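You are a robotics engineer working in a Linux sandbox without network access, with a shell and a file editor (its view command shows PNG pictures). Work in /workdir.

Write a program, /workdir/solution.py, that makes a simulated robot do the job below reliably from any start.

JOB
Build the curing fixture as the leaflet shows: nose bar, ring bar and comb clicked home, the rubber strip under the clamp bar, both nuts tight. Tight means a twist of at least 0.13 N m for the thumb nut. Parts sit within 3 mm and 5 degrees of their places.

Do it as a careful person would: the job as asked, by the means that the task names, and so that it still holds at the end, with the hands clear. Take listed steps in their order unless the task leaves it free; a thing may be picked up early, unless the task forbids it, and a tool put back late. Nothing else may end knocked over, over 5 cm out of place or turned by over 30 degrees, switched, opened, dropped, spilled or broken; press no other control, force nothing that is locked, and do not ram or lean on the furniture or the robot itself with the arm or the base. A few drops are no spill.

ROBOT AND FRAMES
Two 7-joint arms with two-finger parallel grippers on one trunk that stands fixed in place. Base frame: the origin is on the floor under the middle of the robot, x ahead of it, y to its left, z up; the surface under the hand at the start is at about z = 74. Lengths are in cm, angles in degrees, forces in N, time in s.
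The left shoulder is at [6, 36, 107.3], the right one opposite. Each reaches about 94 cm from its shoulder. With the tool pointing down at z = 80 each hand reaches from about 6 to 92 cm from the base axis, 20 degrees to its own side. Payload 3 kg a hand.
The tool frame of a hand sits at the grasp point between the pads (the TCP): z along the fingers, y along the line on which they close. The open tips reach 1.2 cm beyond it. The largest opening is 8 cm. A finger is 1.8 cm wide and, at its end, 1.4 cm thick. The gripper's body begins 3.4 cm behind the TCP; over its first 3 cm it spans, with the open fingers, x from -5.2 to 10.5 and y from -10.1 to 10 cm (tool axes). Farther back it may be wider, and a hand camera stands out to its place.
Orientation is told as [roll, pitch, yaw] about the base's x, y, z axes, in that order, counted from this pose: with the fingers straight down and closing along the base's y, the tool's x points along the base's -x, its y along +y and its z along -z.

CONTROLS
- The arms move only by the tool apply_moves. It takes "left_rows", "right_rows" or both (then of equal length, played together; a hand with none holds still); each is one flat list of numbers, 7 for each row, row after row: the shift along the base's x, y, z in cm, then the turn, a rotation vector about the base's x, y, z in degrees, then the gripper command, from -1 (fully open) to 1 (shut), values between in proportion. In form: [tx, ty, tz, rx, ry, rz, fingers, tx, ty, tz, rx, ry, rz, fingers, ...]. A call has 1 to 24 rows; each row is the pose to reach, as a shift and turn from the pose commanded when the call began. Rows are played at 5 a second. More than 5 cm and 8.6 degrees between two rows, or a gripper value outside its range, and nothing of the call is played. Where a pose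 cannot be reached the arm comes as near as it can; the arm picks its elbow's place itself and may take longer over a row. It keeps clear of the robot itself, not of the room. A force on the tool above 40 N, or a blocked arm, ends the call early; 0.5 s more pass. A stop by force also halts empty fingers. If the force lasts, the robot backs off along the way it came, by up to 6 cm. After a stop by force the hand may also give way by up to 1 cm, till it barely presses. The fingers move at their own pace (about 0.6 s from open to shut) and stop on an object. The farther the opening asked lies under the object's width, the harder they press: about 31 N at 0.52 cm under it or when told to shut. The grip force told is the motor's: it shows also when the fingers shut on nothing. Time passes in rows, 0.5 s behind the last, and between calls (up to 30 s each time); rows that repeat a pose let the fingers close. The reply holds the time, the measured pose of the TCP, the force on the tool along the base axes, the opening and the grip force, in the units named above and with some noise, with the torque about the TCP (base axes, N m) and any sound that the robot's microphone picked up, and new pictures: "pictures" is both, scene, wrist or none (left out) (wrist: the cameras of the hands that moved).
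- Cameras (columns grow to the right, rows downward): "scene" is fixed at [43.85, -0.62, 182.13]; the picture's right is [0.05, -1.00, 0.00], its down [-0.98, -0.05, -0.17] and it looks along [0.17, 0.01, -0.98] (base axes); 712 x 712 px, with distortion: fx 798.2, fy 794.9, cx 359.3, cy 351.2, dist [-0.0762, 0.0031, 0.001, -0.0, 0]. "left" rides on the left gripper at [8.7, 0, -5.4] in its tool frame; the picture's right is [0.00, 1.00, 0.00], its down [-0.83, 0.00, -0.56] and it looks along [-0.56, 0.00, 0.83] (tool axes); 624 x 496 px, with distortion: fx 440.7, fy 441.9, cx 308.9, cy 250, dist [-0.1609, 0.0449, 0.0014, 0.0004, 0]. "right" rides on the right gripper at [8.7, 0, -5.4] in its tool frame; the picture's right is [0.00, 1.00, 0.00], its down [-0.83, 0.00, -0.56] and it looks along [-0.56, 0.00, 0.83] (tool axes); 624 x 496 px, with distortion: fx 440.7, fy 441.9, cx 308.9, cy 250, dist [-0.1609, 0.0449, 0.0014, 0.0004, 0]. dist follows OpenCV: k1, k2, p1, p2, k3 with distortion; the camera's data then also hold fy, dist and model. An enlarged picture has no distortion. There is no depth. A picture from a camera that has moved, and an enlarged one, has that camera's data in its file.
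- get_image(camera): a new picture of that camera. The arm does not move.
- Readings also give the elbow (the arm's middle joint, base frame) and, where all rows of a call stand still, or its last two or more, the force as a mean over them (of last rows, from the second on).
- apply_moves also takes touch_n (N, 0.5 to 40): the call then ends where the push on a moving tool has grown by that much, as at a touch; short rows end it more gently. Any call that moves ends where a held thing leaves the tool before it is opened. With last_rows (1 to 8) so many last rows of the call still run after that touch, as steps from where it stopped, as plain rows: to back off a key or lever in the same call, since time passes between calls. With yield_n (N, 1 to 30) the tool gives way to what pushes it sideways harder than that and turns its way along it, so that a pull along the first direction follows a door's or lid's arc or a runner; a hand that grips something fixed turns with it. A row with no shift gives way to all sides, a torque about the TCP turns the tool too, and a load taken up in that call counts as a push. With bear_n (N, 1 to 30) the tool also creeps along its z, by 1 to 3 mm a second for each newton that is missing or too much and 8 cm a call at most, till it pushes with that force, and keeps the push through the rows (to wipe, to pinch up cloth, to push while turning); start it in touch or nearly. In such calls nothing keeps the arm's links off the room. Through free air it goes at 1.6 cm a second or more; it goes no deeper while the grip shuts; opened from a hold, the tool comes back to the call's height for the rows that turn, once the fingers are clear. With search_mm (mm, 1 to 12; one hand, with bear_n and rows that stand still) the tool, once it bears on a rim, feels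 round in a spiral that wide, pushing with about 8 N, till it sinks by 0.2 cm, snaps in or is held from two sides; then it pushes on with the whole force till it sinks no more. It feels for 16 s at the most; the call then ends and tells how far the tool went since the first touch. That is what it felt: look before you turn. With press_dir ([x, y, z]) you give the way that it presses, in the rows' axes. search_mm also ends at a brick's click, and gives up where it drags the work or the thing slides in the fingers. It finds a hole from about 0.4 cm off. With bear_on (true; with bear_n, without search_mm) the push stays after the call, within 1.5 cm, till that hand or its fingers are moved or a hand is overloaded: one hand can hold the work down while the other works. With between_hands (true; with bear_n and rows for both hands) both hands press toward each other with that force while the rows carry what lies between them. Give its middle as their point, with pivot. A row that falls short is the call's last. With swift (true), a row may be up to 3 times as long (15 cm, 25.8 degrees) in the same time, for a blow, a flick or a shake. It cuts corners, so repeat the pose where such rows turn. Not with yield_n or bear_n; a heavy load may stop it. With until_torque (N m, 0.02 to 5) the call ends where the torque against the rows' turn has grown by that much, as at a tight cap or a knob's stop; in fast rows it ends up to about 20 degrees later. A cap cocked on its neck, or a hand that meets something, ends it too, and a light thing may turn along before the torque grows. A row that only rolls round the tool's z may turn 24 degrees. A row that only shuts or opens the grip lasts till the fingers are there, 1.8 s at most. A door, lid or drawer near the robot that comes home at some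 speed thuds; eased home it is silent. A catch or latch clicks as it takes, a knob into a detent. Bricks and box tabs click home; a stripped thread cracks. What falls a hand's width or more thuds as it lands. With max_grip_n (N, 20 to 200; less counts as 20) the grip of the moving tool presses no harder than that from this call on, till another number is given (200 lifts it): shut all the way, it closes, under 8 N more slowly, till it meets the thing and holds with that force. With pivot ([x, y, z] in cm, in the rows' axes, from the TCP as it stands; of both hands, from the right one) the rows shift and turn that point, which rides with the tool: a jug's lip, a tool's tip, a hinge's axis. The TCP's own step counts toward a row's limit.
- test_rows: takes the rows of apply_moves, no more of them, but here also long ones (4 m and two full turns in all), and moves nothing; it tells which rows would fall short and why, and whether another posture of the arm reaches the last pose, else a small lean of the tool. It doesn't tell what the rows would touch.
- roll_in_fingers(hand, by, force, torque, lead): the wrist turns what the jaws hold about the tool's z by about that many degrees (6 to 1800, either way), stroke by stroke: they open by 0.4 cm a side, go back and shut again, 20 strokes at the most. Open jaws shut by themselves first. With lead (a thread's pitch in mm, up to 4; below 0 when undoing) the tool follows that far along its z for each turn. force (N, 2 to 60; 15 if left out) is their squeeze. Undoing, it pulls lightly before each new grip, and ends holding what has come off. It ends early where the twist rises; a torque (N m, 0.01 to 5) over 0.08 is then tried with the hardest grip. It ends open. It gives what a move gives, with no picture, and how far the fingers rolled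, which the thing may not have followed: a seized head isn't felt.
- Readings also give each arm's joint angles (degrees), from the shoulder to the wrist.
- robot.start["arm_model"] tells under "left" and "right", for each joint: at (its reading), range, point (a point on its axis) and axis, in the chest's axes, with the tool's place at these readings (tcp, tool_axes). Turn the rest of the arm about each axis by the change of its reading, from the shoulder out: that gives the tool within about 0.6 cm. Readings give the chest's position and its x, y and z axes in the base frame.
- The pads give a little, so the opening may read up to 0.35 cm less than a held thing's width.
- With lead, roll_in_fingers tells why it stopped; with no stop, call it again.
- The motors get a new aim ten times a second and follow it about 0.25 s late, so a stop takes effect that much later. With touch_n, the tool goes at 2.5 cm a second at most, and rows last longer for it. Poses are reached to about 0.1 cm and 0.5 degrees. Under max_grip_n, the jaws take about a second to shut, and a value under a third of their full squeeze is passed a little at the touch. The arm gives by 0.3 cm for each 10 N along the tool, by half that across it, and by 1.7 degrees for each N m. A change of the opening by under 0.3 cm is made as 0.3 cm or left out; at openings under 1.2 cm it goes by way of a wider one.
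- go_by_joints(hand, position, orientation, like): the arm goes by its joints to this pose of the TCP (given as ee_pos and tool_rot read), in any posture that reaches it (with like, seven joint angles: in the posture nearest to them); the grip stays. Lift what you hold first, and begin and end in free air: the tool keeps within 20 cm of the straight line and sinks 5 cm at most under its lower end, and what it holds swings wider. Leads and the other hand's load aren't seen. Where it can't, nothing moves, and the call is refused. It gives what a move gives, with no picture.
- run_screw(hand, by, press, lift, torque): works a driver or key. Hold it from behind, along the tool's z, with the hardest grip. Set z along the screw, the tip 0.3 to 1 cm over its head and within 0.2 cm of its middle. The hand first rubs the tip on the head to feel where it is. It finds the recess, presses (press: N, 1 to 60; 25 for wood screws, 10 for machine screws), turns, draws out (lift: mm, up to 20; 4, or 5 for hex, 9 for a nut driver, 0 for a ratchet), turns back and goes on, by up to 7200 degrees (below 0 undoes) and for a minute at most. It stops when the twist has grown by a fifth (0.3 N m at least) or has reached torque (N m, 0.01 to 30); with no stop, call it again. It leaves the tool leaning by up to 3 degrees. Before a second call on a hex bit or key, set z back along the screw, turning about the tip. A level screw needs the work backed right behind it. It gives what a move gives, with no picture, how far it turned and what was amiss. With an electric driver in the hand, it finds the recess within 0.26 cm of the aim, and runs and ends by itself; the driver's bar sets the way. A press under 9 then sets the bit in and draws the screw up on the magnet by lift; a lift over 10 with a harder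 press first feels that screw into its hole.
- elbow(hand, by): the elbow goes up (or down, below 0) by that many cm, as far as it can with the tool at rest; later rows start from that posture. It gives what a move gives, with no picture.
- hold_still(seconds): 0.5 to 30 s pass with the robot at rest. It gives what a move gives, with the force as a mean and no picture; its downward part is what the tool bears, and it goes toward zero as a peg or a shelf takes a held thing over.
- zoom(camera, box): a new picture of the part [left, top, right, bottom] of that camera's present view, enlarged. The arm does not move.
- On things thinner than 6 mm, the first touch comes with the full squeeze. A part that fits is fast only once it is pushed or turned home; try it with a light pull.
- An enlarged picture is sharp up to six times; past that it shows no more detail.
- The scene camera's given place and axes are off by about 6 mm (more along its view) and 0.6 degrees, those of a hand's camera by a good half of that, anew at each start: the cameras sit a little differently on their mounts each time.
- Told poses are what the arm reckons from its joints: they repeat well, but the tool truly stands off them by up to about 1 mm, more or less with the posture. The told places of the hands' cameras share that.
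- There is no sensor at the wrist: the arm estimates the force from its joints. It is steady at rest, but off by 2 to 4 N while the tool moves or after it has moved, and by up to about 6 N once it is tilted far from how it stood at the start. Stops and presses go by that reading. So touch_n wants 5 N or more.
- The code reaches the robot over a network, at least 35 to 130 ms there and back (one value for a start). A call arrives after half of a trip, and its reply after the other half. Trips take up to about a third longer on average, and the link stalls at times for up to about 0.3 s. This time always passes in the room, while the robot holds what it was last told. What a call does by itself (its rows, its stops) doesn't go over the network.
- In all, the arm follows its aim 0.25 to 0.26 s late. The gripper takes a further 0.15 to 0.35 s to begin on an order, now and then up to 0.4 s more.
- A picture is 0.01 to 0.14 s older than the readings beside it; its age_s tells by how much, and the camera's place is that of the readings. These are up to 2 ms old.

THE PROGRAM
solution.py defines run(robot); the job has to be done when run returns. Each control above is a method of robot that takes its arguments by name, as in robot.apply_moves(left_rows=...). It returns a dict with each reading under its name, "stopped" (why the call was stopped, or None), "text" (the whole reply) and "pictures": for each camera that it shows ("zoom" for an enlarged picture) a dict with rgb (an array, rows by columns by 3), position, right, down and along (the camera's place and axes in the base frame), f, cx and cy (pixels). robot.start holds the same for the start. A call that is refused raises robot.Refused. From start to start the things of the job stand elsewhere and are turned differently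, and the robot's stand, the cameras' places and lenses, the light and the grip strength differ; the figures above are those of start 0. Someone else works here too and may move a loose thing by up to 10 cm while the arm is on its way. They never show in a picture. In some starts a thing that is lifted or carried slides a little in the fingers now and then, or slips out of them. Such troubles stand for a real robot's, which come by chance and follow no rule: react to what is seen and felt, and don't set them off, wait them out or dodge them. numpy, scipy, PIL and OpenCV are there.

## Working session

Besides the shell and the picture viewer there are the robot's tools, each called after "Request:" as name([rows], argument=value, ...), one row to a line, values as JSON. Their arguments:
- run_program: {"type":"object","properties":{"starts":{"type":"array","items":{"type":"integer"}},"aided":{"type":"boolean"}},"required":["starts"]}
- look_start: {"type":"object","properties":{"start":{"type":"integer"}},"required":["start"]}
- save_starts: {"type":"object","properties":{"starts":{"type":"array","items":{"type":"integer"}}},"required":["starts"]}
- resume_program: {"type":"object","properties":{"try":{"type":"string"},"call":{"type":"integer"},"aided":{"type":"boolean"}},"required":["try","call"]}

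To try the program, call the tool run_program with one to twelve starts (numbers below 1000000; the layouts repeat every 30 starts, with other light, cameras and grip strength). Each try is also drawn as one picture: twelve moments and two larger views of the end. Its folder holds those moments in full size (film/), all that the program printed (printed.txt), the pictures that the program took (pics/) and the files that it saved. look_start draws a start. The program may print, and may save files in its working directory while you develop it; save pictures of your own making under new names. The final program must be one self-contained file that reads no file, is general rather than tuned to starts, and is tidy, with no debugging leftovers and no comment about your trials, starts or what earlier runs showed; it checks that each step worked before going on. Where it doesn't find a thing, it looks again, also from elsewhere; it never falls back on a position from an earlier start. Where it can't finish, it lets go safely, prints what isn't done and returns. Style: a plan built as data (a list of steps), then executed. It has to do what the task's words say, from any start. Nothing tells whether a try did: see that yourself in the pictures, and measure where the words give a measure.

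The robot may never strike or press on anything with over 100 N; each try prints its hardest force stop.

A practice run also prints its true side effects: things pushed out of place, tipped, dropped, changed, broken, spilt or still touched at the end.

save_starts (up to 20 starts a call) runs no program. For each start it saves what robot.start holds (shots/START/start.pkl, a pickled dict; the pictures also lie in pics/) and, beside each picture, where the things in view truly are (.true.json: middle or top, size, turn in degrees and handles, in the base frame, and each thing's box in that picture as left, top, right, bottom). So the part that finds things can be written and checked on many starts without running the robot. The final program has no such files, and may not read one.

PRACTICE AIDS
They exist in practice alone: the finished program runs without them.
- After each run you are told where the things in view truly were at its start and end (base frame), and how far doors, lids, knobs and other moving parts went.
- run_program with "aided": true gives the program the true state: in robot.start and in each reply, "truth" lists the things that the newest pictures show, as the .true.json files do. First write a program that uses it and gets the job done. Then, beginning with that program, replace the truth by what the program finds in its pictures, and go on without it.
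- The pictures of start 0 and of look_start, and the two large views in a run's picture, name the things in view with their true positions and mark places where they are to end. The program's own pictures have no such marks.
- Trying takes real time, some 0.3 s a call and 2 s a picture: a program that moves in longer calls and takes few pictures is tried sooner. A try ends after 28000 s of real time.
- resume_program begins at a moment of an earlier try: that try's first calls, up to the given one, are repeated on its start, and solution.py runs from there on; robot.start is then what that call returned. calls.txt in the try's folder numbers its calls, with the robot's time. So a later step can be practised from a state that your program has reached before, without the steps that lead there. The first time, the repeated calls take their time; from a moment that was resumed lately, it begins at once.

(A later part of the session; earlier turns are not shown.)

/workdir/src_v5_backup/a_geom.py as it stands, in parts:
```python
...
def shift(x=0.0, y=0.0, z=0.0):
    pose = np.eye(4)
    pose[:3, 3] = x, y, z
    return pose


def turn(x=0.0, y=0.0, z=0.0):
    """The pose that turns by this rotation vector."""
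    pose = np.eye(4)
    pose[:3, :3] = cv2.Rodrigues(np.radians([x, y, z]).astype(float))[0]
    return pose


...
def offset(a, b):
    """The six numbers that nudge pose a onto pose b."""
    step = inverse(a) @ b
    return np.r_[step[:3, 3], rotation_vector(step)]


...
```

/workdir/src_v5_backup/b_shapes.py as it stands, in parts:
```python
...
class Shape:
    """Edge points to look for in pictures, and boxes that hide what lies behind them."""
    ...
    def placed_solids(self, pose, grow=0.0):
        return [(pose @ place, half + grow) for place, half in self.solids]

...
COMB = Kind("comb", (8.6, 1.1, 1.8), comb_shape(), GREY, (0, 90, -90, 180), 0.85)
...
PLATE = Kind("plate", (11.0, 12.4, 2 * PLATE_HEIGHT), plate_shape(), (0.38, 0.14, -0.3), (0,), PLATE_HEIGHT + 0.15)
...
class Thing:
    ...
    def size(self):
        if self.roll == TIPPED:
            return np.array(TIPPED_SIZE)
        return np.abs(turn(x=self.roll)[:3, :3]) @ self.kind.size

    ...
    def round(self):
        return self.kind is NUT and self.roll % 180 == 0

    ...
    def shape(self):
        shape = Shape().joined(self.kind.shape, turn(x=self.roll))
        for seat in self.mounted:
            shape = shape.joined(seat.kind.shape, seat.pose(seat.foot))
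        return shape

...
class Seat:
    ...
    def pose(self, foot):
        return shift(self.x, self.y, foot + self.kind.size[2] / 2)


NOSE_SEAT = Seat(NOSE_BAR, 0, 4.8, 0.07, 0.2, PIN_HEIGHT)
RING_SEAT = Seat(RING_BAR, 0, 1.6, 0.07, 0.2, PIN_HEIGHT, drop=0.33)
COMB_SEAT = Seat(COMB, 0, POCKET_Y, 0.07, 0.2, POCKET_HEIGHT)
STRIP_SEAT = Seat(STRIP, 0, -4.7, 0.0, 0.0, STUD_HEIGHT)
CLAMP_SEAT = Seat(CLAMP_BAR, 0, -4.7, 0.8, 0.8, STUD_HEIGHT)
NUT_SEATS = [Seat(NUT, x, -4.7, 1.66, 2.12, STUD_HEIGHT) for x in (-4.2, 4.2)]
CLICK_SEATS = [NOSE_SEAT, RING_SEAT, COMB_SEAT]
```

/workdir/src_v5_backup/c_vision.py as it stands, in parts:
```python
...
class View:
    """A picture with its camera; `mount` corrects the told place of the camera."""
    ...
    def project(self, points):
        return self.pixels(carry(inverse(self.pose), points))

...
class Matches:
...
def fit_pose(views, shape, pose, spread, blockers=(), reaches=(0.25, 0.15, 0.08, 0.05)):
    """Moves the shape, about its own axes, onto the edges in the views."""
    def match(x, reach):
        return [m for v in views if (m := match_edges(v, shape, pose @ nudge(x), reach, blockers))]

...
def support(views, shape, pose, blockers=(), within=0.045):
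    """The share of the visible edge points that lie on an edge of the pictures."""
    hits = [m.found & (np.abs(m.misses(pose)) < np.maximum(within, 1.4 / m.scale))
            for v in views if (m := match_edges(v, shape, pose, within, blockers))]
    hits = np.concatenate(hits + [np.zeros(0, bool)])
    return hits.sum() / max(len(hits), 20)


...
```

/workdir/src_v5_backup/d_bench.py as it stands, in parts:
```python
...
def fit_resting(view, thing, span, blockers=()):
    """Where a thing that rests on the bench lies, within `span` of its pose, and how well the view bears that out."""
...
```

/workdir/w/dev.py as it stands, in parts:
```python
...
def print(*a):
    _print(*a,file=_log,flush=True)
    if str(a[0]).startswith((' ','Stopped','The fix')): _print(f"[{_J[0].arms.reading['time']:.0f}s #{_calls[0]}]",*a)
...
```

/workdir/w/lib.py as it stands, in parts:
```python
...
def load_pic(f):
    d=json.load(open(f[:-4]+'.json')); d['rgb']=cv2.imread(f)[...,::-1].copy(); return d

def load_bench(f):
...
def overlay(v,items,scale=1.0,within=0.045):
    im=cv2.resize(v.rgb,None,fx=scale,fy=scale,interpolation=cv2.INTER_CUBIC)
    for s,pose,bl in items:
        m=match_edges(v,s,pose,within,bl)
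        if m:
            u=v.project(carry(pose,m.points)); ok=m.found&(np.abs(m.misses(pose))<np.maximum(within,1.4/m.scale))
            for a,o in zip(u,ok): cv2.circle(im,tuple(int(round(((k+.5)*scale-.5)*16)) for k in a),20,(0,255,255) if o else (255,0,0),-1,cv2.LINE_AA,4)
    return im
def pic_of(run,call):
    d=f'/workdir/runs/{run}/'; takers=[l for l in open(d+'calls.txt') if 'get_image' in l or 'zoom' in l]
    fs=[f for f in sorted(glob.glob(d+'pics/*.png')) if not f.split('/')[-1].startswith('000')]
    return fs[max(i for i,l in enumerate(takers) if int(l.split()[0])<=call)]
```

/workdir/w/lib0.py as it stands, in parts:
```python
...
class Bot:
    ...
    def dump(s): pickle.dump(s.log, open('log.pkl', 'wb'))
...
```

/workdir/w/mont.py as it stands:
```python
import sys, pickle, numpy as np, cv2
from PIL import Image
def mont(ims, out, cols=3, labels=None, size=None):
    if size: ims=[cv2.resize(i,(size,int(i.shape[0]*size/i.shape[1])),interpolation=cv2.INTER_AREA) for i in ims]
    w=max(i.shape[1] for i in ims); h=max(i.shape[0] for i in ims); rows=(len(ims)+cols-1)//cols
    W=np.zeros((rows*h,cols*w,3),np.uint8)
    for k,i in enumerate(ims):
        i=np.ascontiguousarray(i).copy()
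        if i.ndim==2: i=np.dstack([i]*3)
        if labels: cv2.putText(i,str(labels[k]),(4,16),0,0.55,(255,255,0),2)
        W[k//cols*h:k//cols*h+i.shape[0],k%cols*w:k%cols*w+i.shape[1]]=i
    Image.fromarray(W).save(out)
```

```bash
cd /workdir && cat src/c_vision.py src/e_arms.py; sed -n 138,182p src/g_handle.py
```

```text
# ---------------------------------------------------------------- pictures and edge fitting


class View:
    """A picture with its camera; `mount` corrects the told place of the camera."""

    def __init__(self, picture, mount, fingers=()):
        self.fingers = list(fingers)    # solids that stand in the view
        self.rgb = np.asarray(picture["rgb"])
        self.told = shift(*picture["position"])
        axes = np.array([picture["right"], picture["down"], picture["along"]], float).T
        self.told[:3, :3] = Rotation.from_matrix(axes).as_matrix()
        self.pose = self.told @ mount
        self.focal = np.array([picture["f"], picture.get("fy", picture["f"])], float)
        self.centre = np.array([picture["cx"], picture["cy"]], float)
        self.dist = np.array(picture.get("dist", np.zeros(5)), float)
        self.size = np.array(self.rgb.shape[1::-1])
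        self._smooth = {}

    def pixels(self, local):
        """Pixels of points given in the camera's frame."""
        depth = np.maximum(local[..., 2], 1e-3)
        x, y = local[..., 0] / depth, local[..., 1] / depth
        if self.dist.any():
            k1, k2, p1, p2, k3 = self.dist
            r2 = np.minimum(x * x + y * y, 1.5)
            gain = 1 + r2 * (k1 + r2 * (k2 + r2 * k3))
            x, y = (x * gain + 2 * p1 * x * y + p2 * (r2 + 2 * x * x),
                    y * gain + p1 * (r2 + 2 * y * y) + 2 * p2 * x * y)
        return np.stack([x, y], -1) * self.focal + self.centre

    def project(self, points):
        return self.pixels(carry(inverse(self.pose), points))

    def inside(self, pixels, margin=0):
        return np.all((pixels >= margin) & (pixels <= self.size - 1 - margin), axis=-1)

    def smooth(self, blur):
        """Log brightness and two colour ratios: a shadow changes little but the first."""
        blur = round(max(blur, 0.8) * 4) / 4
        if blur not in self._smooth:
            r, g, b = np.moveaxis(np.log(cv2.GaussianBlur(self.rgb.astype(np.float32), (0, 0), blur) + 30), -1, 0)
            self._smooth[blur] = np.dstack([(r + g + b) / 3, 2.5 * (r - g), 1.2 * (b - (r + g) / 2)])
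        return self._smooth[blur]

    def colours(self):
        """Log of red over green, of blue over green and of brightness."""
        r, g, b = np.moveaxis(np.log(cv2.GaussianBlur(self.rgb.astype(np.float32), (0, 0), 1.2) + 12), -1, 0)
        return np.dstack([r - g, b - g, (r + g + b) / 3])

    def depths(self, solids):
        """For each pixel of an enlarged picture, the depth at which it meets the first of the solids."""
        pixels = np.indices(self.size).T.reshape(-1, 2)
        ways = np.c_[(pixels - self.centre) / self.focal, np.ones(len(pixels))] @ self.pose[:3, :3].T
        return np.minimum(first_hits(self.pose[:3, 3], ways, solids), 1000).reshape(self.size[::-1]).astype(np.float32)


def sample(image, pixels):
    flat = pixels.reshape(-1, 2).astype(np.float32)
    count = len(flat)
    flat = np.vstack([flat, np.zeros((-count % 1024, 2), np.float32)]).reshape(-1, 1024, 2)
    values = cv2.remap(image, flat, None, cv2.INTER_LINEAR, borderMode=cv2.BORDER_REPLICATE)
    return values.reshape(-1, *image.shape[2:])[:count].reshape(*pixels.shape[:-1], *image.shape[2:])


def first_hits(starts, ways, solids):
    """After how many lengths each way from its start meets the first of the solids, each (pose, half size)."""
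    starts, ways = np.atleast_2d(starts, ways)
    hits = np.full(max(len(starts), len(ways)) if len(ways) else 0, np.inf)
    for pose, half in solids:
        start, way = carry(inverse(pose), starts).T, pose[:3, :3].T @ ways.T
        way[np.abs(way) < 1e-9] = 1e-9
        a, b = (-half[:, None] - start) / way, (half[:, None] - start) / way
        near, far = np.minimum(a, b).max(0), np.maximum(a, b).min(0)
        hits = np.where((near < far) & (far > 0), np.minimum(hits, near), hits)
    return hits


def hidden(eye, points, solids):
    return first_hits(eye, points - eye, solids) < 1


def visible_edges(view, shape, pose, blockers=()):
    """Edge points that the view should show, with their tangents, in the shape's frame."""
    eye = carry(inverse(pose), view.pose[:3, 3])
    points = shape.points + shape.radii[:, None] * unit(np.cross(shape.tangents, eye - shape.points))
    keep = view.inside(view.project(carry(pose, points)), 4) & (carry(inverse(view.pose) @ pose, points)[:, 2] > 1)
    keep &= np.abs(np.sum(unit(points - eye) * shape.tangents, 1)) < 0.96
    keep &= ~hidden(eye, points, shape.placed_solids(np.eye(4), -0.03))
    keep &= ~hidden(view.pose[:3, 3], carry(pose, points), view.fingers + list(blockers))
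    return points[keep], shape.tangents[keep]


def edge_normals(view, local, local_tangents):
    pixels = view.pixels(local)
    along = unit(view.pixels(local + 0.01 * local_tangents) - pixels)
    return pixels, np.stack([-along[..., 1], along[..., 0]], -1)


@dataclass
class Matches:
    """Edge points of a shape and the picture's edges that were found beside them."""
    view: View
    points: np.ndarray
    normals: np.ndarray
    targets: np.ndarray
    found: np.ndarray
    scale: np.ndarray       # pixels a cm

    def misses(self, pose, camera=None):
        """How far, in cm, each point lies from its edge."""
        local = carry(inverse(self.view.pose if camera is None else camera) @ pose, self.points)
        return (np.sum(self.view.pixels(local) * self.normals, 1) - self.targets) / self.scale


def match_edges(view, shape, pose, reach, blockers=()):
    """Looks across each visible edge point, up to `reach` cm, for the picture's edge."""
    points, tangents = visible_edges(view, shape, pose, blockers)
    if not len(points):
        return None
    to_camera = inverse(view.pose) @ pose
    local = carry(to_camera, points)
    pixels, normals = edge_normals(view, local, tangents @ to_camera[:3, :3].T)
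    scale = view.focal[0] / local[:, 2]
    blur = max(1.0, 0.015 * np.median(scale))
    span = np.maximum(reach * scale, 2.0)
    steps = np.arange(-np.ceil(span.max()) - 2, np.ceil(span.max()) + 3)
    along = normals[:, ::-1] * [1, -1]
    lines = pixels[:, None] + steps[:, None] * normals[:, None]
    profile = sum(sample(view.smooth(blur), lines + k * blur * along[:, None]) for k in (-2, -1, 0, 1, 2)) / 5
    slope = np.linalg.norm(profile[:, 2:] - profile[:, :-2], axis=2) * blur
    left, mid, right = slope[:, :-2], slope[:, 1:-1], slope[:, 2:]
    offset = steps[2:-2] + 0.5 * (left - right) / np.minimum(left - 2 * mid + right, -1e-9)
    peak = (mid >= left) & (mid > right) & (mid > 0.045) & (np.abs(steps[2:-2]) <= span[:, None])
    worth = np.where(peak, np.sqrt(mid) * np.exp(-np.minimum((offset / span[:, None]) ** 2, 9)), 0)
    best = worth.argmax(1)
    rows = np.arange(len(points))
    found = worth[rows, best] > 0
    targets = np.sum(pixels * normals, 1) + np.where(found, offset[rows, best], 0)
    return Matches(view, points, normals, targets, found, scale)


def adjust(match, misses, spread, start=None, reaches=(0.25, 0.15, 0.08, 0.05)):
    """Robust least squares over parameters whose prior spread is given (0 keeps one fixed).

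    match(x, reach) gives a list of Matches; misses(x, matches) their misses in cm.
    """
    spread = np.asarray(spread, float)
    free = np.flatnonzero(spread)
    x = np.zeros(len(spread)) if start is None else np.array(start, float)
    for reach in reaches:
        matches = match(x, reach)
        found = np.concatenate([m.found for m in matches] + [np.zeros(0, bool)])
        if found.sum() < 8:
            break
        for _ in range(4):
            miss = misses(x, matches)
            slopes = np.stack([(misses(x + 1e-3 * np.eye(len(x))[i], matches) - miss) / 1e-3 for i in free], 1)
            weight = found / (1 + (miss / (0.3 * reach)) ** 2) ** 2 / 0.04 ** 2
            normal = slopes.T @ (slopes * weight[:, None]) + np.diag(spread[free] ** -2.0)
            x[free] -= np.linalg.solve(normal, slopes.T @ (weight * miss) + x[free] / spread[free] ** 2)
    return x


def fit_pose(views, shape, pose, spread, blockers=(), reaches=(0.25, 0.15, 0.08, 0.05)):
    """Moves the shape, about its own axes, onto the edges in the views."""
    def match(x, reach):
        return [m for v in views if (m := match_edges(v, shape, pose @ nudge(x), reach, blockers))]

    def misses(x, matches):
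        moved = pose @ nudge(x)
        return np.concatenate([m.misses(moved) for m in matches])

    return pose @ nudge(adjust(match, misses, spread, reaches=reaches))


def support(views, shape, pose, blockers=(), within=0.045):
    """The share of the visible edge points that lie on an edge of the pictures."""
    hits = [m.found & (np.abs(m.misses(pose)) < np.maximum(within, 1.4 / m.scale))
            for v in views if (m := match_edges(v, shape, pose, within, blockers))]
    hits = np.concatenate(hits + [np.zeros(0, bool)])
    return hits.sum() / max(len(hits), 20)


def contrasts(view, shape, pose, nudges, grain, blockers=()):
    """For each nudged pose, how much contrast its edges meet within about `grain` cm."""
    points, tangents = visible_edges(view, shape, pose, blockers)
    if len(points) < 8:
        return np.zeros(len(nudges))
    every = max(1, len(points) // 160)
    points, tangents = points[::every], tangents[::every]
    to_camera = inverse(view.pose) @ pose
    blur = max(1.0, 0.6 * grain * view.focal[0] / np.median(carry(to_camera, points)[:, 2]))
    image = view.smooth(blur)
    scores = []
    for batch in np.array_split(nudges, 1 + len(nudges) // 1000):
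        axes = to_camera[:3, :3] @ Rotation.from_rotvec(batch[:, 3:], degrees=True).as_matrix()
        local = points @ axes.transpose(0, 2, 1) + carry(to_camera, batch[:, :3])[:, None]
        pixels, normals = edge_normals(view, local, tangents @ axes.transpose(0, 2, 1))
        step = np.linalg.norm(sample(image, pixels + blur * normals) - sample(image, pixels - blur * normals), axis=2)
        scores.append(np.mean(step / (step + 0.2) * view.inside(pixels), 1))
    return np.concatenate(scores)


def search_pose(views, shape, pose, nudges, grain, blockers=()):
    """Of the nudged poses, the one whose edges meet the most contrast."""
    scores = sum(contrasts(view, shape, pose, nudges, grain, blockers) for view in views)
    return pose @ nudge(nudges[scores.argmax()]) if scores.any() else pose


def grid(x=(0, 1), y=(0, 1), z=(0, 1), roll=(0, 1), pitch=(0, 1), yaw=(0, 1)):
    """All nudges within each (range, step)."""
    axes = [np.arange(-round(span / step), round(span / step) + 1) * step for span, step in (x, y, z, roll, pitch, yaw)]
    return np.array(list(itertools.product(*axes)), float)


# ---------------------------------------------------------------- the arms

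HANDS = ("left", "right")
SIDE = {"left": 1, "right": -1}
TIPS = 1.2              # the finger tips reach this far beyond the TCP
HALF_FINGER = 0.9       # half a finger's width
UPPER_ARM, FOREARM = 32.7, 39.3
WRIST = (0, 0, -20.7)   # where the last joint's axis meets the wrist, in the tool's frame
CAMERA = shift(8.7, 0, -5.4) @ turn(y=-34.25) @ turn(z=90)
HAND_POINTS = np.vstack([box_points((-2.5, -10.2, -10.8), (2.5, 10.2, -3.4), 1.0),
                         box_points((-5.2, -3.0, -8.0), (-2.5, 3.0, -4.4), 1.0),
                         box_points((2.5, -2.8, -8.2), (11.0, 2.8, -4.8), 1.0),
                         box_points((-6.0, -6.0, -33.0), (6.0, 6.0, -11.0), 3.0)])


def other(hand):
    return "left" if hand == "right" else "right"


def shoulder(hand):
    return np.array([6.0, 36.0 * SIDE[hand], 107.3])


def bearing(hand, point):
    """Direction from the shoulder to the point, seen from above."""
    x, y = (np.asarray(point)[:2] - shoulder(hand)[:2])
    return np.degrees(np.arctan2(y, x))


def easy_yaw(hand, point):
    """The tool's yaw there with the last joint in the middle of its range."""
    return bearing(hand, point) - 45 * SIDE[hand]


def swivel(hand, tool):
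    """How far the last joint stands from the middle of its range."""
    _, _, z, w = Rotation.from_matrix((tool @ DOWN)[:3, :3]).as_quat()
    return wrap(np.degrees(2 * np.arctan2(z, w)) - easy_yaw(hand, tool[:3, 3]))


def wrist(hand, tool):
    """The way from the shoulder to the wrist."""
    way = carry(tool, WRIST) - shoulder(hand)
    return way - 8.8 * unit(way - (way @ tool[:3, 2]) * tool[:3, 2])


def stretch(hand, tool):
    return np.linalg.norm(wrist(hand, tool))


def wrist_bend(hand, tool):
    """By how much the tool points more steeply down than the forearm, with the elbow up."""
    way, span = wrist(hand, tool), stretch(hand, tool)
    cosine = np.clip((FOREARM ** 2 + span ** 2 - UPPER_ARM ** 2) / (2 * FOREARM * span), -1, 1)
    forearm = 78 + np.degrees(np.arcsin(way[2] / span) - np.arccos(cosine))
    return forearm - np.degrees(np.arctan2(unit(way[:2]) @ tool[:2, 2], -tool[2, 2]))


def comfortable(hand, tool):
    return stretch(hand, tool) < 70.3 and abs(swivel(hand, tool)) < 140 and wrist_bend(hand, tool) > -8


def leaning(lean):
    """The tool leaning toward its camera's side by this angle, with the tips' lowest edge at height 0."""
    return shift(z=HALF_FINGER * abs(np.sin(np.radians(lean)))) @ turn(y=-lean) @ DOWN @ shift(z=-TIPS)


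def viewpoint(point, yaw, pitch, distance):
    """The tool's pose with its camera aimed at the point."""
    camera = turn(z=yaw) @ turn(y=pitch) @ DOWN @ CAMERA
    camera[:3, 3] = np.array(point) - distance * camera[:3, 2]
    return camera @ inverse(CAMERA)


def between(a, b, step, angle):
    """Poses from a (left out) to b, no farther apart than `step` cm and `angle` degrees."""
    distance, swing = difference(a, b)
    count = max(1, int(np.ceil(max(distance / step, swing / angle))))
    vector = rotation_vector(inverse(a) @ b)
    return [shift(*(b - a)[:3, 3] * k / count) @ a @ turn(*vector * k / count) for k in range(1, count + 1)]


def sweep(hand, a, b):
    """Poses from a to b that turn the way round that the wrist can go."""
    yaws = [easy_yaw(hand, pose[:3, 3]) + swivel(hand, pose) for pose in (a, b)]
    tilts = [turn(z=-yaw) @ shift(*-pose[:3, 3]) @ pose for yaw, pose in zip(yaws, (a, b))]
    tilt = rotation_vector(inverse(tilts[0]) @ tilts[1])
    count = int(max(difference(a, b)[0] / 3.2, np.hypot(yaws[1] - yaws[0], np.linalg.norm(tilt)) / 6.5)) + 1
    return [shift(*(a + t * (b - a))[:3, 3]) @ turn(z=yaws[0] + t * (yaws[1] - yaws[0])) @ tilts[0] @ turn(*t * tilt)
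            for t in np.linspace(0, 1, count + 1)]


def finger_solids(tool, opening):
    solids = []
    for s in (-1, 1):
        solids.append((tool @ shift(0, s * (opening / 2 + 0.68), 0.25), np.array([0.95, 0.7, 0.95])))
        solids.append((tool @ shift(0, s * (opening / 2 + 1.4), -2.0), np.array([1.15, 1.15, 1.4])))
    return solids


def outline(opening, load=None):
    """Points all over a hand and its load, in the tool's frame."""
    solids = finger_solids(np.eye(4), opening)
    if load:
        solids.append((load.pose @ turn(x=load.roll), np.divide(load.kind.size, 2)))
    return np.vstack([HAND_POINTS] + [carry(pose, box_points(-half, half, 0.45)) for pose, half in solids])


def headroom(heights, points, tool):
    """How far the tool could sink before one of its points meets something."""
    placed = carry(tool, points)
    return np.min(placed[:, 2] - heights[cells(placed)])


class Arms:
    """The robot's controls, in terms of poses."""

    def __init__(self, robot):
        self.robot = robot
        self.reading = robot.start
        self.aim = {hand: self.pose(hand) for hand in HANDS}
        self.asked = dict.fromkeys(HANDS, 8.0)          # opening of the fingers
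        self.mount = dict.fromkeys(HANDS, np.eye(4))    # correction of the told camera place
        self.load = dict.fromkeys(HANDS)                # a Thing, with its pose in the tool's frame
        self.dropped = []                               # Things, with the poses that they were last held at
        self.latched = 0                                # clicks heard, less catches heard to let go

    def pose(self, hand):
        pose = shift(*self.reading[f"{hand}_ee_pos"])
        pose[:3, :3] = Rotation.from_euler("xyz", self.reading[f"{hand}_tool_rot"], degrees=True).as_matrix()
        return pose @ DOWN

    def opening(self, hand):
        return self.reading[f"{hand}_width"]

    def push(self, hand):
        """The upward force on the tool."""
        return self.reading[f"{hand}_force"][2]

    def torque(self, hand):
        """The torque on the tool about the vertical."""
        return self.reading[f"{hand}_wrist_torque"][2]

    def call(self, control, **arguments):
        reply = getattr(self.robot, control)(**arguments)
        if "left_ee_pos" in reply:
            self.reading = reply
        heard = str(reply.get("heard"))
        self.latched = max(0, self.latched + heard.count("snap") - heard.count("pop"))
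        return reply

    def rows(self, hand, poses):
        start = self.aim[hand]
        fingers = np.clip(1 - self.asked[hand] / 4, -1, 1)
        return {f"{hand}_rows": [float(v) for pose in poses
                                 for v in (*(pose - start)[:3, 3], *rotation_vector(pose @ inverse(start)), fingers)]}

    def reaches(self, hand, poses):
        picks = np.unique(np.linspace(0, len(poses) - 1, 24).round().astype(int))
        return "fall short" not in self.call("test_rows", **self.rows(hand, [poses[k] for k in picks]))["text"]

    def play(self, hand, poses, **options):
        """One call; afterwards the aim is where the arm was sent, or where it stopped."""
        reply = self.call("apply_moves", **self.rows(hand, poses), **options)
        distance, angle = difference(poses[-1], self.pose(hand))
        astray = reply["stopped"] or "bear_n" in options or distance > 0.25 or angle > 1.0
        self.aim[hand] = self.pose(hand) if astray else poses[-1]
        if self.load[hand] and self.opening(hand) < 0.4:
            self.dropped.append(self.unload(hand))
            raise Trouble(f"the {self.dropped[-1].kind.name} slipped out of the {hand} hand")
        if reply["stopped"] and not options:
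            raise Trouble(f"the {hand} arm was stopped: {reply['stopped']}")
        return reply

    def move(self, hand, *targets, step=3.5, **options):
        """Straight from target to target; tells whether one of the options ended it early."""
        poses = [self.aim[hand]]
        for target in targets:
            poses += between(poses[-1], target, step, 7.0)
        return any(self.play(hand, poses[k:k + 24], **options)["stopped"] for k in range(1, len(poses), 24))

    def rise(self, hand, height):
        self.move(hand, shift(z=height) @ self.aim[hand], step=2.0)

    def settle(self, hand, target):
        """Goes to the target and takes out what the arm's friction leaves over."""
        self.move(hand, target, step=1.0)
        for _ in range(2):
            distance, angle = difference(self.pose(hand), target)
            if distance < 0.05 and angle < 0.35:
                return
            self.aim[hand] = self.pose(hand)
            self.move(hand, target)
        if difference(self.pose(hand), target)[0] > 0.3:
            raise Trouble(f"the {hand} hand does not get to its place")

    def descend(self, hand, target):
        """Goes down to a target where nothing should be in the way."""
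        if self.move(hand, target, step=0.5, touch_n=9):
            raise Trouble(f"the {hand} hand met something on its way down")

    def bear_down(self, hand, top, force):
        """Presses with the tool from this pose on, harder by degrees, up to this force or till something snaps in."""
        latched = self.latched
        self.move(hand, shift(z=1.2) @ top, step=0.7)
        self.move(hand, shift(z=-0.015 * force) @ top, step=0.3)
        for _ in range(14):
            if self.latched > latched or self.push(hand) > force:
                break
            self.rise(hand, -0.12)

    def set_fingers(self, hand, opening):
        self.asked[hand] = opening
        self.play(hand, [self.aim[hand]] * 3)

    def grip(self, hand, width, under=0.4):
        self.set_fingers(hand, 0)
        if not max(0.5, width - under) < self.opening(hand) < width + under / 2:
            raise Trouble(f"the {hand} hand shut to {self.opening(hand)} cm on a part of {width:.1f} cm")

    def unload(self, hand):
        """What was held, with its pose in the base frame."""
        thing, self.load[hand] = self.load[hand], None
        thing.pose = self.pose(hand) @ thing.pose
        return thing

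    def release(self, hand, play):
        thing = self.unload(hand)
        self.set_fingers(hand, self.opening(hand) + play)
        return thing

    def spin(self, hand, **arguments):
        """Rolls what lies between the fingers, then lifts the hand and turns the wrist back the way it came."""
        before = self.reading[f"{hand}_joint angles"][6]
        reply = self.call("roll_in_fingers", hand=hand, **arguments)
        self.aim[hand], self.asked[hand] = self.pose(hand), self.opening(hand)
        self.rise(hand, 3)
        wound = SIDE[hand] * (self.reading[f"{hand}_joint angles"][6] - before)
        self.move(hand, *(self.aim[hand] @ turn(z=wound * share) for share in (0.5, 1)))
        return reply

    def lift_elbow(self, hand):
        """Brings an elbow that has drifted to the side back up over the arm."""
        for _ in range(2):
            tool = self.pose(hand)
            across = turn(z=bearing(hand, carry(tool, WRIST)))[:3, 1]
            if tool[2, 2] < -0.7 and abs(across @ (self.reading[f"{hand}_elbow"] - shoulder(hand))) > 6:
                self.call("elbow", hand=hand, by=20)

    def unwind(self, hand):
        """Takes out the twist that the first and third joint can build up against each other."""
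        if abs(self.reading[f"{hand}_joint angles"][0]) > 30:
            self.call("go_by_joints", hand=hand, position=self.reading[f"{hand}_ee_pos"],
                      orientation=self.reading[f"{hand}_tool_rot"], like=[0, 0, 0, 125, 0, 55, 0])
            self.aim[hand] = self.pose(hand)

    def free_hand(self, point):
        """The hand to look at a point with: the nearer one, unless it is full and the other will do."""
        hand = "left" if point[1] > 0 else "right"
        return other(hand) if self.load[hand] and abs(point[1]) < 16 and point[0] < 66 else hand

    def load_solids(self, hand):
        load = self.load[hand]
        return [(self.pose(hand) @ load.pose, load.size / 2 + 0.08)] if load else []

    def look(self, hand, points=None, past_load=False):
        """A picture from the hand's camera, enlarged round the points if there are any."""
        if points is None:
            picture = self.call("get_image", camera=hand)["pictures"][hand]
        else:
            whole = View(self.robot.start["pictures"][hand], self.mount[hand])
            whole.pose = self.pose(hand) @ CAMERA @ self.mount[hand]
            pixels = np.clip(whole.project(points), 0, whole.size)
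            middle = (pixels.min(0) + pixels.max(0)) / 2
            half = np.maximum(np.ptp(pixels, axis=0) / 2, 55)
            box = np.clip([middle - half, middle + half], 0, whole.size).ravel()
            picture = self.call("zoom", camera=hand, box=[int(v) for v in box])["pictures"]["zoom"]
        hiding = finger_solids(self.pose(hand), self.opening(hand)) + (self.load_solids(hand) if past_load else [])
        return View(picture, self.mount[hand], hiding)


def held_squarely(load):
    return load.sure and abs(load.pose[0, 3]) < 0.7 and load.pose[2, 2] < -0.9985


class Handler(Workplace):
    """Picks things up, turns them over and puts them down."""

    def __init__(self, robot):
        super().__init__(robot)
        self.site = shift(*WORK_SITE)   # where the plate is to stand
        self.failed = []                # poses of the tool at which a grip or a push came to nothing

    def holder(self):
        return next((hand for hand in HANDS if self.arms.load[hand]), None)

    def effort(self, hand, tool):
        """What speaks against a pose of the tool: the arm's strain, and earlier failures there."""
        return strain(hand, tool) + 6 * sum(np.abs(tool - pose).max() < 0.3 for pose in self.failed)

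    def cheapest(self, options, fits, hands=HANDS):
        """Of the options, each (cost, tool), the cheapest that fits and is within reach, as (hand, tool)."""
        least, choice, wall = np.inf, None, self.bench.right_end()
        for cost, tool in sorted(options, key=lambda option: option[0]):
            if cost < least and fits(tool):
                for hand in hands:
                    total = cost + self.effort(hand, tool) + crowding(hand, tool, wall)
                    if total < least and comfortable(hand, tool):
                        least, choice = total, (hand, tool)
        return choice

    def choose_grip(self, thing, others):
        """The hand, the tool's pose and the opening to take a thing with; a tight fit only where no other will do."""
        surroundings, options = self.bench.surroundings(), list(grips(thing))
        for margin, play in ((0.55, FINGER_ROOM), (0.15, 0.8), (0.05, 0.4))[:2 + thing.fallen]:
            obstacles = Obstacles(surroundings, others, margin)
            points = np.vstack([outline(thing.width + play), outline(thing.width)[len(HAND_POINTS):]])
            if choice := self.cheapest(options, lambda tool: obstacles.admit(points, tool)):
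                return *choice, thing.width + play
        return None

    def approach(self, thing, hand, tool, opening):
        """Has a close look at the thing and goes down to the tool's pose beside it; gives that in the thing's frame."""
        arms = self.arms
        if thing.round and not thing.fallen:
            thing.pose = shift(*thing.pose[:3, 3]) @ turn(z=heading(tool @ DOWN))
```

View /workdir/runs/053_start260/o028_plate.jpg

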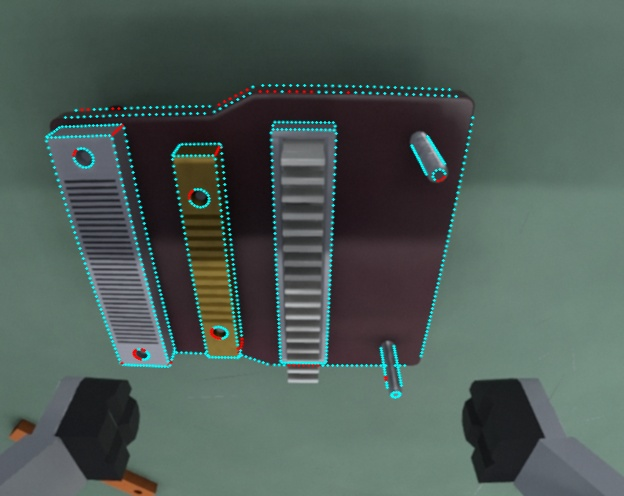

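```bash
cd /workdir && grep -h "seat " runs/*/log.txt | awk '{ $1="";$2=""; print }' | grep -v "thumb" | sed 's/foot [0-9.]* /foot ok /' | awk '{k=$2" "($0 ~ /None/ ? "None":"ok"); a[k]=a[k]" "$NF} END{for(k in a) print k": "a[k]"\n"}' | tr -d '[]' | cut -c1-900
cat > w/seat1.py <<'E'
from lib import *
b,d=load_bench('/workdir/runs/053_start260/state0156.pkl')
ims=[]
for call in (282,284):
    f=pic_of('053_start260',call); p=load_pic(f); print(f)
    v=View(p,d['mount']['right'])
    plate=b.plate
    plate.pose,s=fit_resting(v,plate,.75)
    bl=[]
    for seat in plate.mounted: bl+=seat.kind.shape.placed_solids(plate.pose@seat.pose(seat.foot),.04)
    ex=fit_pose([v],PLATE.shape,plate.pose,[1,1,.05,.1,.1,3],bl,(.12,.08,.05))
    seat=COMB_SEAT; e=ex@seat.pose((seat.foot+seat.laid)/2)
    seen=fit_pose([v],COMB.shape,e,[.1,.1,.1,.5,1,1],reaches=(.12,.08,.05))
    print(offset(e,seen),support([v],COMB.shape,seen),support([v],COMB.shape,seen,PLATE.shape.placed_solids(ex,-.03)))
    im=overlay(v,[(COMB.shape,seen,())],3); u=v.project(seen[:3,3])*3
    ims.append(im[max(0,int(u[1])-500):int(u[1])+500,max(0,int(u[0])-400):int(u[0])+400])
h=min(i.shape[0] for i in ims)
cv2.imwrite('/workdir/w/a.png',np.hstack([i[:h] for i in ims])[...,::-1])
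E
cd w && OMP_NUM_THREADS=1 python3 seat1.py
```

```text
ring None:  0.09 0.28 0.18 0.31 0.05 0.14 0.1 0.21 0.1 0.23 0.18 0.17 0.08 0.14 0.1 0.32 0.08 0.16

rubber ok:  0.91 0.88 0.92 0.93 0.95 0.71 0.92 0.72 0.79 0.84 0.92 0.95 0.91 0.91 0.71 0.96 0.95 0.92 0.93 0.9 0.92 0.95 0.91 0.93 0.95 0.93 0.87 0.93 0.74 0.92 0.93 0.93 0.9 0.93 0.94 0.94 0.92 0.91 0.92 0.9 0.93 0.92 0.93 0.9 0.93 0.94 0.94 0.92 0.95 0.94 0.91 0.93 0.93 0.9 0.94 0.91 0.95 0.87 0.74 0.92 0.94

rubber None:  0.13 0.3 0.11 0.1 0.15 0.13 0.04 0.16 0.12 0.3 0.09 0.08 0.13 0.12

clamp ok:  0.93 0.94 0.91 0.94 0.92 0.86 0.91 0.92 0.88 0.91 0.95 0.93 0.91 0.92 0.88 0.96 0.93 0.93 0.93 0.95 0.81 0.88 0.94 0.83 0.94 0.87 0.81 0.92 0.8 0.87 0.93 0.91 0.92 0.88 0.86 0.83 0.93 0.93 0.93 0.92 0.85 0.92 0.89 0.9 0.94 0.94 0.94 0.87 0.74 0.95 0.93 0.92 0.92 0.93 0.95 0.94 0.94 0.89 0.92 0.93 0.93

clamp None:  0.36 0.42

ring ok:  0.99 0.91 0.88 0.95 0.98 0.98 0.99 0.87 0.97 0.89 0.79 0.98 1.0 0.98 0.97 0.98 0.97 0.91 0.95 0.95 0.97 0.98 0.98 0.99 0.94 0.98 0.91 0.94 0.93 0.88 0.94 0.97 0.7 0.99 0.94 0.96 0.98 0.98 0.88 0.97 0.92 0.98 0.94 1.0 0.93 0.95 0.94 0.99 0.98 1.0 0.98 0.99 0.99 0.95 0.98 0.92 0.98 0.95 0.96 0.93 0.83 0.94 0.97 0.98 0.89 0.95 0.96

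nose ok:  1.0 1.0 0.98 0.98 0.94 0.99 0.96 0.97 1.0 0.92 0.81 0.95 1.0 1.0 0.95 0.98 0.99 0.71 0.99 0.99 0.97 0.98 0.97 1.0 0.95 0.98 0.97 0.99 0.97 0.93 0.98 0.99 1.0 0.91 0.99 0.99 0.97 0.99 0.99 0.97 0.97 0.74 0.97 1.0 0.99 0.93 0.96 0.98 0.83 0.96 1.0 0.96 0.92 0.99 0.94 1.0 0.94 0.94 0.96 0.95 1.0 0.97 0.95 0.96 0.98 0.95 0.99 0.96

nose None:  0.2 0.17 0.13 0.07 0.6 0.58 0.08 0.11 0.11 0.22 0.37 0.2 0.12 0.03

comb ok:  0.8 0.85 0.69 0.82 0.89 0.85 0.69 0.77 0.78 0.79 0.78 0.79 0.88 0.91 0.66 0.7 0.79 0.92 0.81 0.84 0.81 0.8 0.87 0.75 0.71 0.84 0.68 0.75 0.93 0.68 0.77 0.69 0.71 0.81 0.8 0.71 0.89 0.73 0.89 0.9 0.82 0.7 0.8 0.82 0.73 0.72 0.83 0.71 0.88 0.67 0.71 0.87 0.83 0.83 0.82 0.76 0.66 0.8 0.65 0.79 0.77 0.83 0.88

comb None:  0.86 0.89 0.81 0.93 0.78 0.37 0.33 0.52 0.44 0.44 0.29 0.47 0.45 0.6 0.64

/workdir/runs/053_start260/pics/324_right.png
[ 0.03 -0.02 -0.02  0.05 -0.06 -0.02] 0.6024590163934426 0.6024590163934426
/workdir/runs/053_start260/pics/326_right.png
[-0.02 -0.01 -0.04 -0.01 -0.03  0.45] 0.6371681415929203 0.6728971962616822
```

View /workdir/w/a.png

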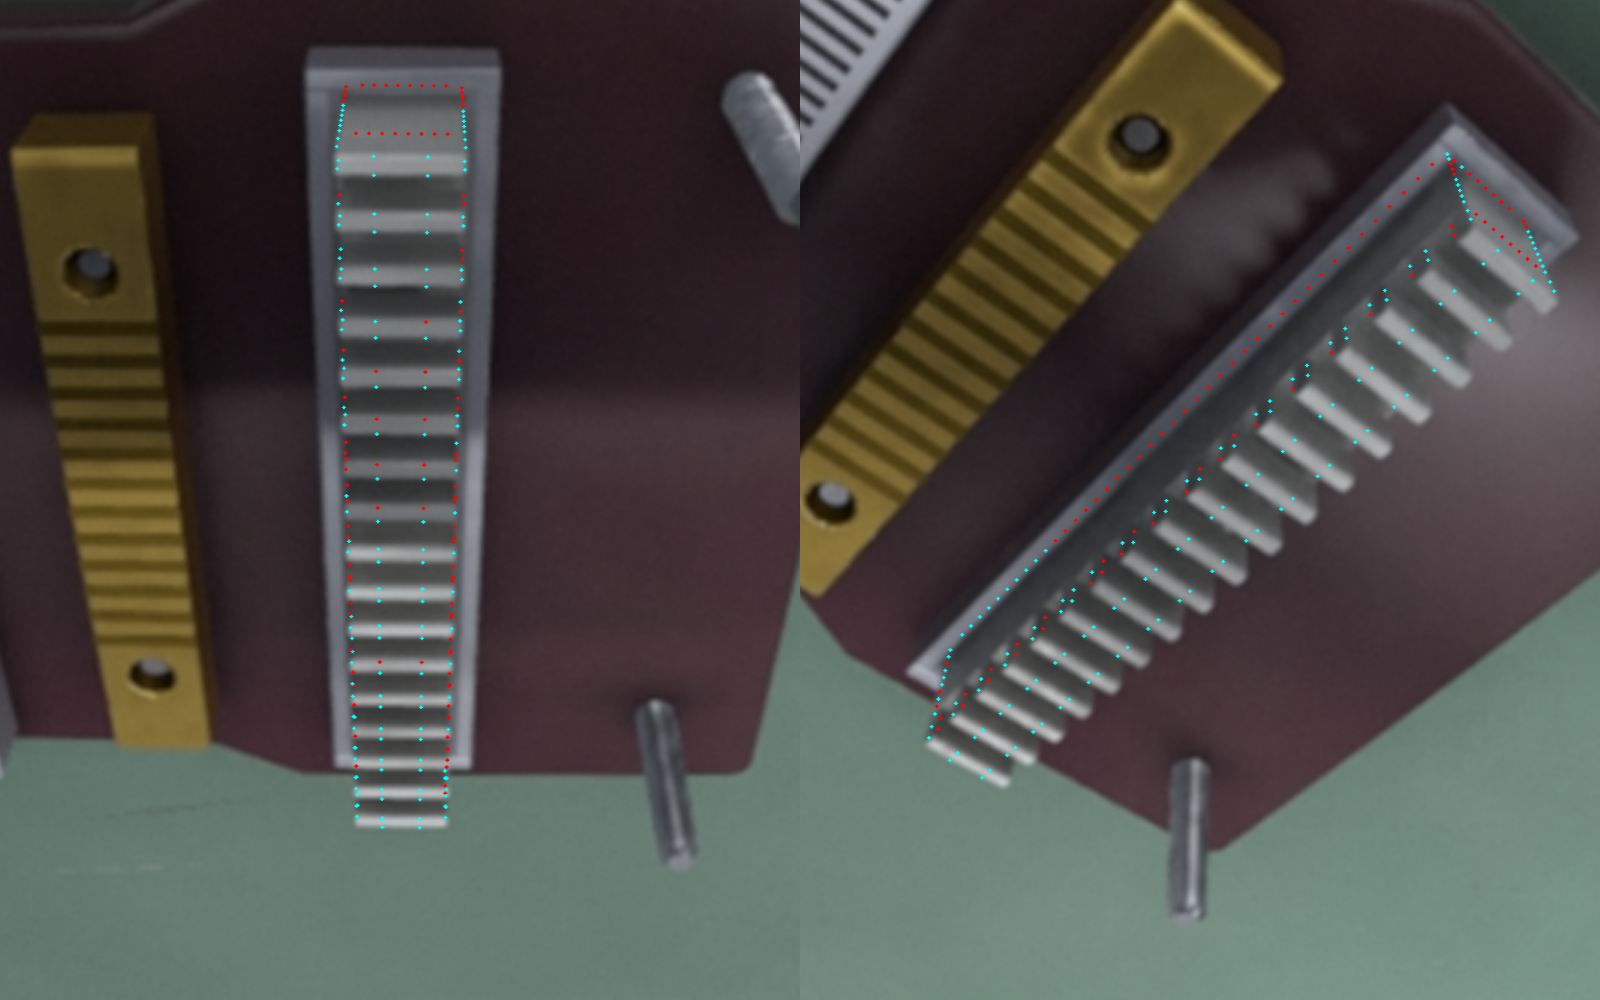

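```bash
cd /workdir && grep "seat comb foot None" runs/*/log.txt | cut -c1-120; grep "seat nose bar foot None \[0.[56]" runs/*/log.txt; grep -h "seat thumb" runs/*/log.txt | awk '{k=($0 ~ /None/ ? "None":"ok"); a[k]=a[k]" "$NF} END{for(k in a) print k": "a[k]"\n"}' | tr -d '[]' | python3 -c "
import sys
for l in sys.stdin:
    if ':' in l:
        k,v=l.split(':'); v=sorted(map(float,v.split())); print(k,len(v),v[:25],v[-5:])
"; ls runs | wc -l; du -sh runs; df -h /workdir | tail -1; ls runs/046_start240 | head
```

```text
runs/029_start33/log.txt:  [307s #209] seat comb foot None [0.72, 0.86]
runs/029_start38/log.txt:  [296s #211] seat comb foot None [0.71, 0.89]
runs/029_start38/log.txt:  [299s #213] seat comb foot None [0.62, 0.81]
runs/029_start41/log.txt:  [392s #247] seat comb foot None [0.81, 0.93]
runs/029_start41/log.txt:  [395s #249] seat comb foot None [0.56, 0.78]
runs/037_start166/log.txt:  [453s #263] seat comb foot None [0.37]
runs/037_start166/log.txt:  [458s #265] seat comb foot None [0.33]
runs/042_start166/log.txt:  [445s #253] seat comb foot None [0.52]
runs/042_start166/log.txt:  [448s #255] seat comb foot None [0.44]
runs/043_start17/log.txt:  [618s #343] seat comb foot None [0.44]
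runs/043_start17/log.txt:  [625s #346] seat comb foot None [0.29]
runs/043_start176/log.txt:  [466s #257] seat comb foot None [0.47]
runs/043_start176/log.txt:  [468s #259] seat comb foot None [0.45]
runs/053_start260/log.txt:  [502s #282] seat comb foot None [0.6]
runs/053_start260/log.txt:  [505s #284] seat comb foot None [0.64]
runs/042_start166/log.txt:  [160s #86] seat nose bar foot None [0.6]
runs/042_start166/log.txt:  [163s #88] seat nose bar foot None [0.58]
None 30 [0.1, 0.12, 0.12, 0.12, 0.12, 0.15, 0.16, 0.16, 0.16, 0.16, 0.17, 0.17, 0.17, 0.17, 0.18, 0.19, 0.2, 0.2, 0.2, 0.2, 0.24, 0.27, 0.39, 0.69, 0.78] [0.8, 0.81, 0.83, 0.85, 0.85]
ok 355 [0.75, 0.82, 0.84, 0.86, 0.86, 0.86, 0.87, 0.87, 0.87, 0.87, 0.88, 0.88, 0.88, 0.88, 0.88, 0.88, 0.88, 0.89, 0.89, 0.9, 0.9, 0.9, 0.9, 0.9, 0.9] [0.99, 1.0, 1.0, 1.0, 1.0]
161
8.2G	runs
/dev/vda        252G  9.8G   72G  13% /
calls.txt
film
film.png
pics
printed.txt
solution.py
```

```bash
cd /workdir && cat > w/seat2.py <<'E'
from lib import *
import re
SEATS={'nose':NOSE_SEAT,'ring':RING_SEAT,'comb':COMB_SEAT,'rubber':STRIP_SEAT,'clamp':CLAMP_SEAT}
out=[]
for lf in sorted(glob.glob('/workdir/runs/0[3-9]*/log.txt')):
    run=lf.split('/')[-2]; d=os.path.dirname(lf)
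    if not glob.glob(d+'/pics/*.png'): continue
    L=open(lf).read().split('\n')
    if 'find the plate' not in L[0]: continue
    for i,l in enumerate(L):
        m=re.match(r'\s*\[\d+s #(\d+)\] seat (\w+) .*foot (\S+) \[(.*)\]',l)
        if not m or m[2]=='thumb': continue
        call=int(m[1]); p=re.search(r'\(([-\d.]+),([-\d.]+),([-\d.]+) h([-\d.]+)\)',L[i-1])
        if not p: continue
        sts=[f for f in sorted(glob.glob(d+'/state*.pkl')) if int(f[-8:-4])<=call]
        try:
            b,st=load_bench(sts[-1]); f=pic_of(run,call); pic=load_pic(f)
        except Exception as e: print(run,e); continue
        hand='left' if 'left' in f.split('/')[-1] else 'right'
        out.append(dict(run=run,call=call,seat=m[2],ok=m[3]!='None',sup=float(m[4].split(',')[-1]),f=f,mount=st['mount'][hand],mounted=st.get('mounted',[]),plate=shift(*map(float,p.groups()[:3]))@turn(z=float(p[4]))))
pickle.dump(out,open('/workdir/w/seats.pkl','wb')); print(len(out),sum(o['seat']=='comb' for o in out))
E
cd w && OMP_NUM_THREADS=1 python3 seat2.py
cat > seat3.py <<'E'
from lib import *
SEATS={'nose':NOSE_SEAT,'ring':RING_SEAT,'comb':COMB_SEAT,'rubber':STRIP_SEAT,'clamp':CLAMP_SEAT}
ALL=[*CLICK_SEATS,STRIP_SEAT,CLAMP_SEAT,*NUT_SEATS]
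def upper(shape,z):
    s=Shape(); k=shape.points[:,2]>z; s.points,s.tangents,s.radii,s.solids=shape.points[k],shape.tangents[k],shape.radii[k],shape.solids; return s
R={}
for o in pickle.load(open('seats.pkl','rb')):
    v=View(load_pic(o['f']),o['mount']); seat=SEATS[o['seat']]; sh=seat.kind.shape
    bl=[]
    for k in o['mounted']:
        s=ALL[k]
        if s is not seat: bl+=s.kind.shape.placed_solids(o['plate']@s.pose(s.foot),.04)
    ex=fit_pose([v],PLATE.shape,o['plate'],[1,1,.05,.1,.1,3],bl,(.12,.08,.05))
    e=ex@seat.pose((seat.foot+seat.laid)/2)
    seen=fit_pose([v],sh,e,[.1,.1,.1,.5,1,1],reaches=(.12,.08,.05))
    top=upper(sh,seat.kind.size[2]/2-.05)
    a,b=support([v],sh,seen),support([v],top,seen)
    R.setdefault((o['seat'],o['ok']),[]).append((round(b,2),round(a,2),o['run'],o['call'],offset(e,seen)))
for k,r in R.items():
    r.sort(key=lambda x:x[0]); print(k,len(r))
    for x in (r[:5] if k[1] else r[-7:]): print('   ',*x)
E
OMP_NUM_THREADS=1 python3 seat3.py
```

```text
369 72
('nose', True) 65
    0.0 0.0 037_start173 163 [0. 0. 0. 0. 0. 0.]
    0.0 0.0 050_start257 129 [0. 0. 0. 0. 0. 0.]
    0.29 0.27 037_start166 180 [-0.04  0.02  0.05  0.03 -0.05  0.46]
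    0.29 0.31 042_start172 211 [ 0.01  0.04  0.01 -0.01  0.13  0.05]
    0.34 0.44 037_start172 181 [ 0.06  0.09  0.01 -0.22  0.48 -0.01]
('ring', True) 64
    0.0 0.0 037_start166 209 [0. 0. 0. 0. 0. 0.]
    0.0 0.0 037_start173 221 [0. 0. 0. 0. 0. 0.]
    0.39 0.52 050_start257 168 [-0.02 -0.01  0.02  0.04  0.08 -0.4 ]
    0.45 0.39 037_start172 296 [-0.02  0.07  0.06 -0.02  0.02 -0.03]
    0.46 0.42 042_start172 320 [ 0.   -0.03  0.03  0.    0.48 -0.35]
('comb', True) 62
    0.0 0.05 037_start172 395 [0. 0. 0. 0. 0. 0.]
    0.0 0.0 050_start257 266 [0. 0. 0. 0. 0. 0.]
    0.07 0.27 037_start166 340 [ 0.02 -0.   -0.   -0.    0.12  0.11]
    0.24 0.32 037_start173 387 [ 0.01 -0.03  0.02 -0.   -0.11 -0.02]
    0.46 0.7 034_start138 212 [ 0.01  0.01  0.01  0.09 -0.74  0.38]
('rubber', True) 60
    0.0 0.0 037_start173 460 [0. 0. 0. 0. 0. 0.]
    0.24 0.2 042_start172 504 [ 0.   -0.01 -0.02  0.    0.33 -0.73]
    0.34 0.22 037_start166 384 [ 0.01 -0.01  0.03  0.01 -0.23  0.19]
    0.39 0.5 050_start257 306 [-0.01  0.04 -0.01  0.29 -0.03  0.02]
    0.4 0.29 037_start172 484 [ 0.04 -0.1  -0.01  0.03  0.15 -0.1 ]
('clamp', True) 60
    0.0 0.0 037_start173 525 [0. 0. 0. 0. 0. 0.]
    0.17 0.12 037_start166 405 [-0.04 -0.02 -0.02  0.    0.21 -0.02]
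    0.19 0.16 037_start172 506 [ 0.    0.02 -0.    0.    0.23 -0.01]
    0.71 0.74 047_start247 258 [-0.02 -0.02  0.03 -0.   -0.12  0.18]
    0.74 0.81 050_start257 332 [ 0.12  0.12 -0.04 -0.09  0.2   0.02]
('nose', False) 14
    0.13 0.12 037_start171 76 [ 0.05  0.    0.   -0.    0.33  0.01]
    0.13 0.11 042_start171 77 [ 0.04 -0.01 -0.01  0.    0.34  0.16]
    0.15 0.21 042_start171 79 [-0.08  0.   -0.04 -0.    0.28 -0.32]
    0.4 0.39 042_start172 132 [ 0.03  0.01  0.01  0.03 -0.06  0.35]
    0.44 0.58 042_start166 88 [ 0.04  0.04 -0.04 -0.03 -0.45 -0.27]
    0.63 0.59 042_start166 86 [-0.05 -0.07  0.06  0.02  0.41  0.07]
    0.76 0.76 042_start172 129 [-0.02 -0.01  0.05 -0.2   0.24  0.12]
('comb', False) 10
    0.07 0.3 043_start17 346 [-0.    0.07  0.02  0.02 -0.07 -0.16]
    0.13 0.47 043_start176 257 [ 0.    0.02 -0.01 -0.12  0.37 -0.08]
    0.16 0.52 042_start166 253 [ 0.07  0.01 -0.01 -0.13  0.53 -0.04]
    0.26 0.44 042_start166 255 [ 0.03  0.08  0.02  0.04 -0.08 -0.05]
    0.34 0.46 043_start176 259 [ 0.03  0.06  0.03 -0.   -0.17  0.27]
    0.85 0.6 053_start260 282 [ 0.03 -0.02 -0.02  0.05 -0.05 -0.02]
    1.0 0.64 053_start260 284 [-0.01 -0.01 -0.04 -0.01 -0.03  0.45]
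('ring', False) 18
    0.27 0.27 037_start172 220 [-0.02  0.03  0.02 -0.01 -0.05 -0.12]
    0.29 0.3 042_start172 245 [-0.02  0.04  0.   -0.01 -0.13  0.21]
    0.31 0.3 037_start171 163 [ 0.   -0.01 -0.01  0.    0.21 -0.06]
    0.35 0.28 037_start169 137 [-0.02 -0.05 -0.02  0.02  0.13  0.06]
    0.44 0.32 043_start176 140 [-0.03  0.06  0.01 -0.01  0.17  0.05]
    0.51 0.39 037_start172 216 [-0.03 -0.02  0.02  0.01  0.27  0.49]
    0.66 0.65 037_start169 135 [-0.03  0.04 -0.03 -0.16 -0.2  -0.47]
('rubber', False) 14
    0.17 0.12 043_start7 293 [-0.   -0.01 -0.   -0.01 -0.26  0.15]
    0.18 0.13 037_start176 341 [-0.01 -0.01 -0.03 -0.02  0.08  0.1 ]
    0.18 0.16 042_start166 364 [ 0.01  0.02  0.01 -0.   -0.05 -0.01]
    0.22 0.15 042_start172 446 [ 0.   -0.01  0.01 -0.02  0.13 -0.03]
    0.23 0.18 037_start176 343 [ 0.05  0.01 -0.02 -0.01 -0.02  0.04]
    0.29 0.27 037_start169 332 [-0.05  0.    0.01  0.    0.04  0.34]
    0.39 0.29 042_start169 448 [-0.01 -0.04 -0.08 -0.01  0.26  0.25]
('clamp', False) 2
    0.27 0.36 042_start166 440 [-0.03 -0.01 -0.02  0.02 -0.28 -0.52]
    0.36 0.42 042_start166 442 [ 0.02 -0.01  0.02 -0.08 -0.22 -0.04]
```

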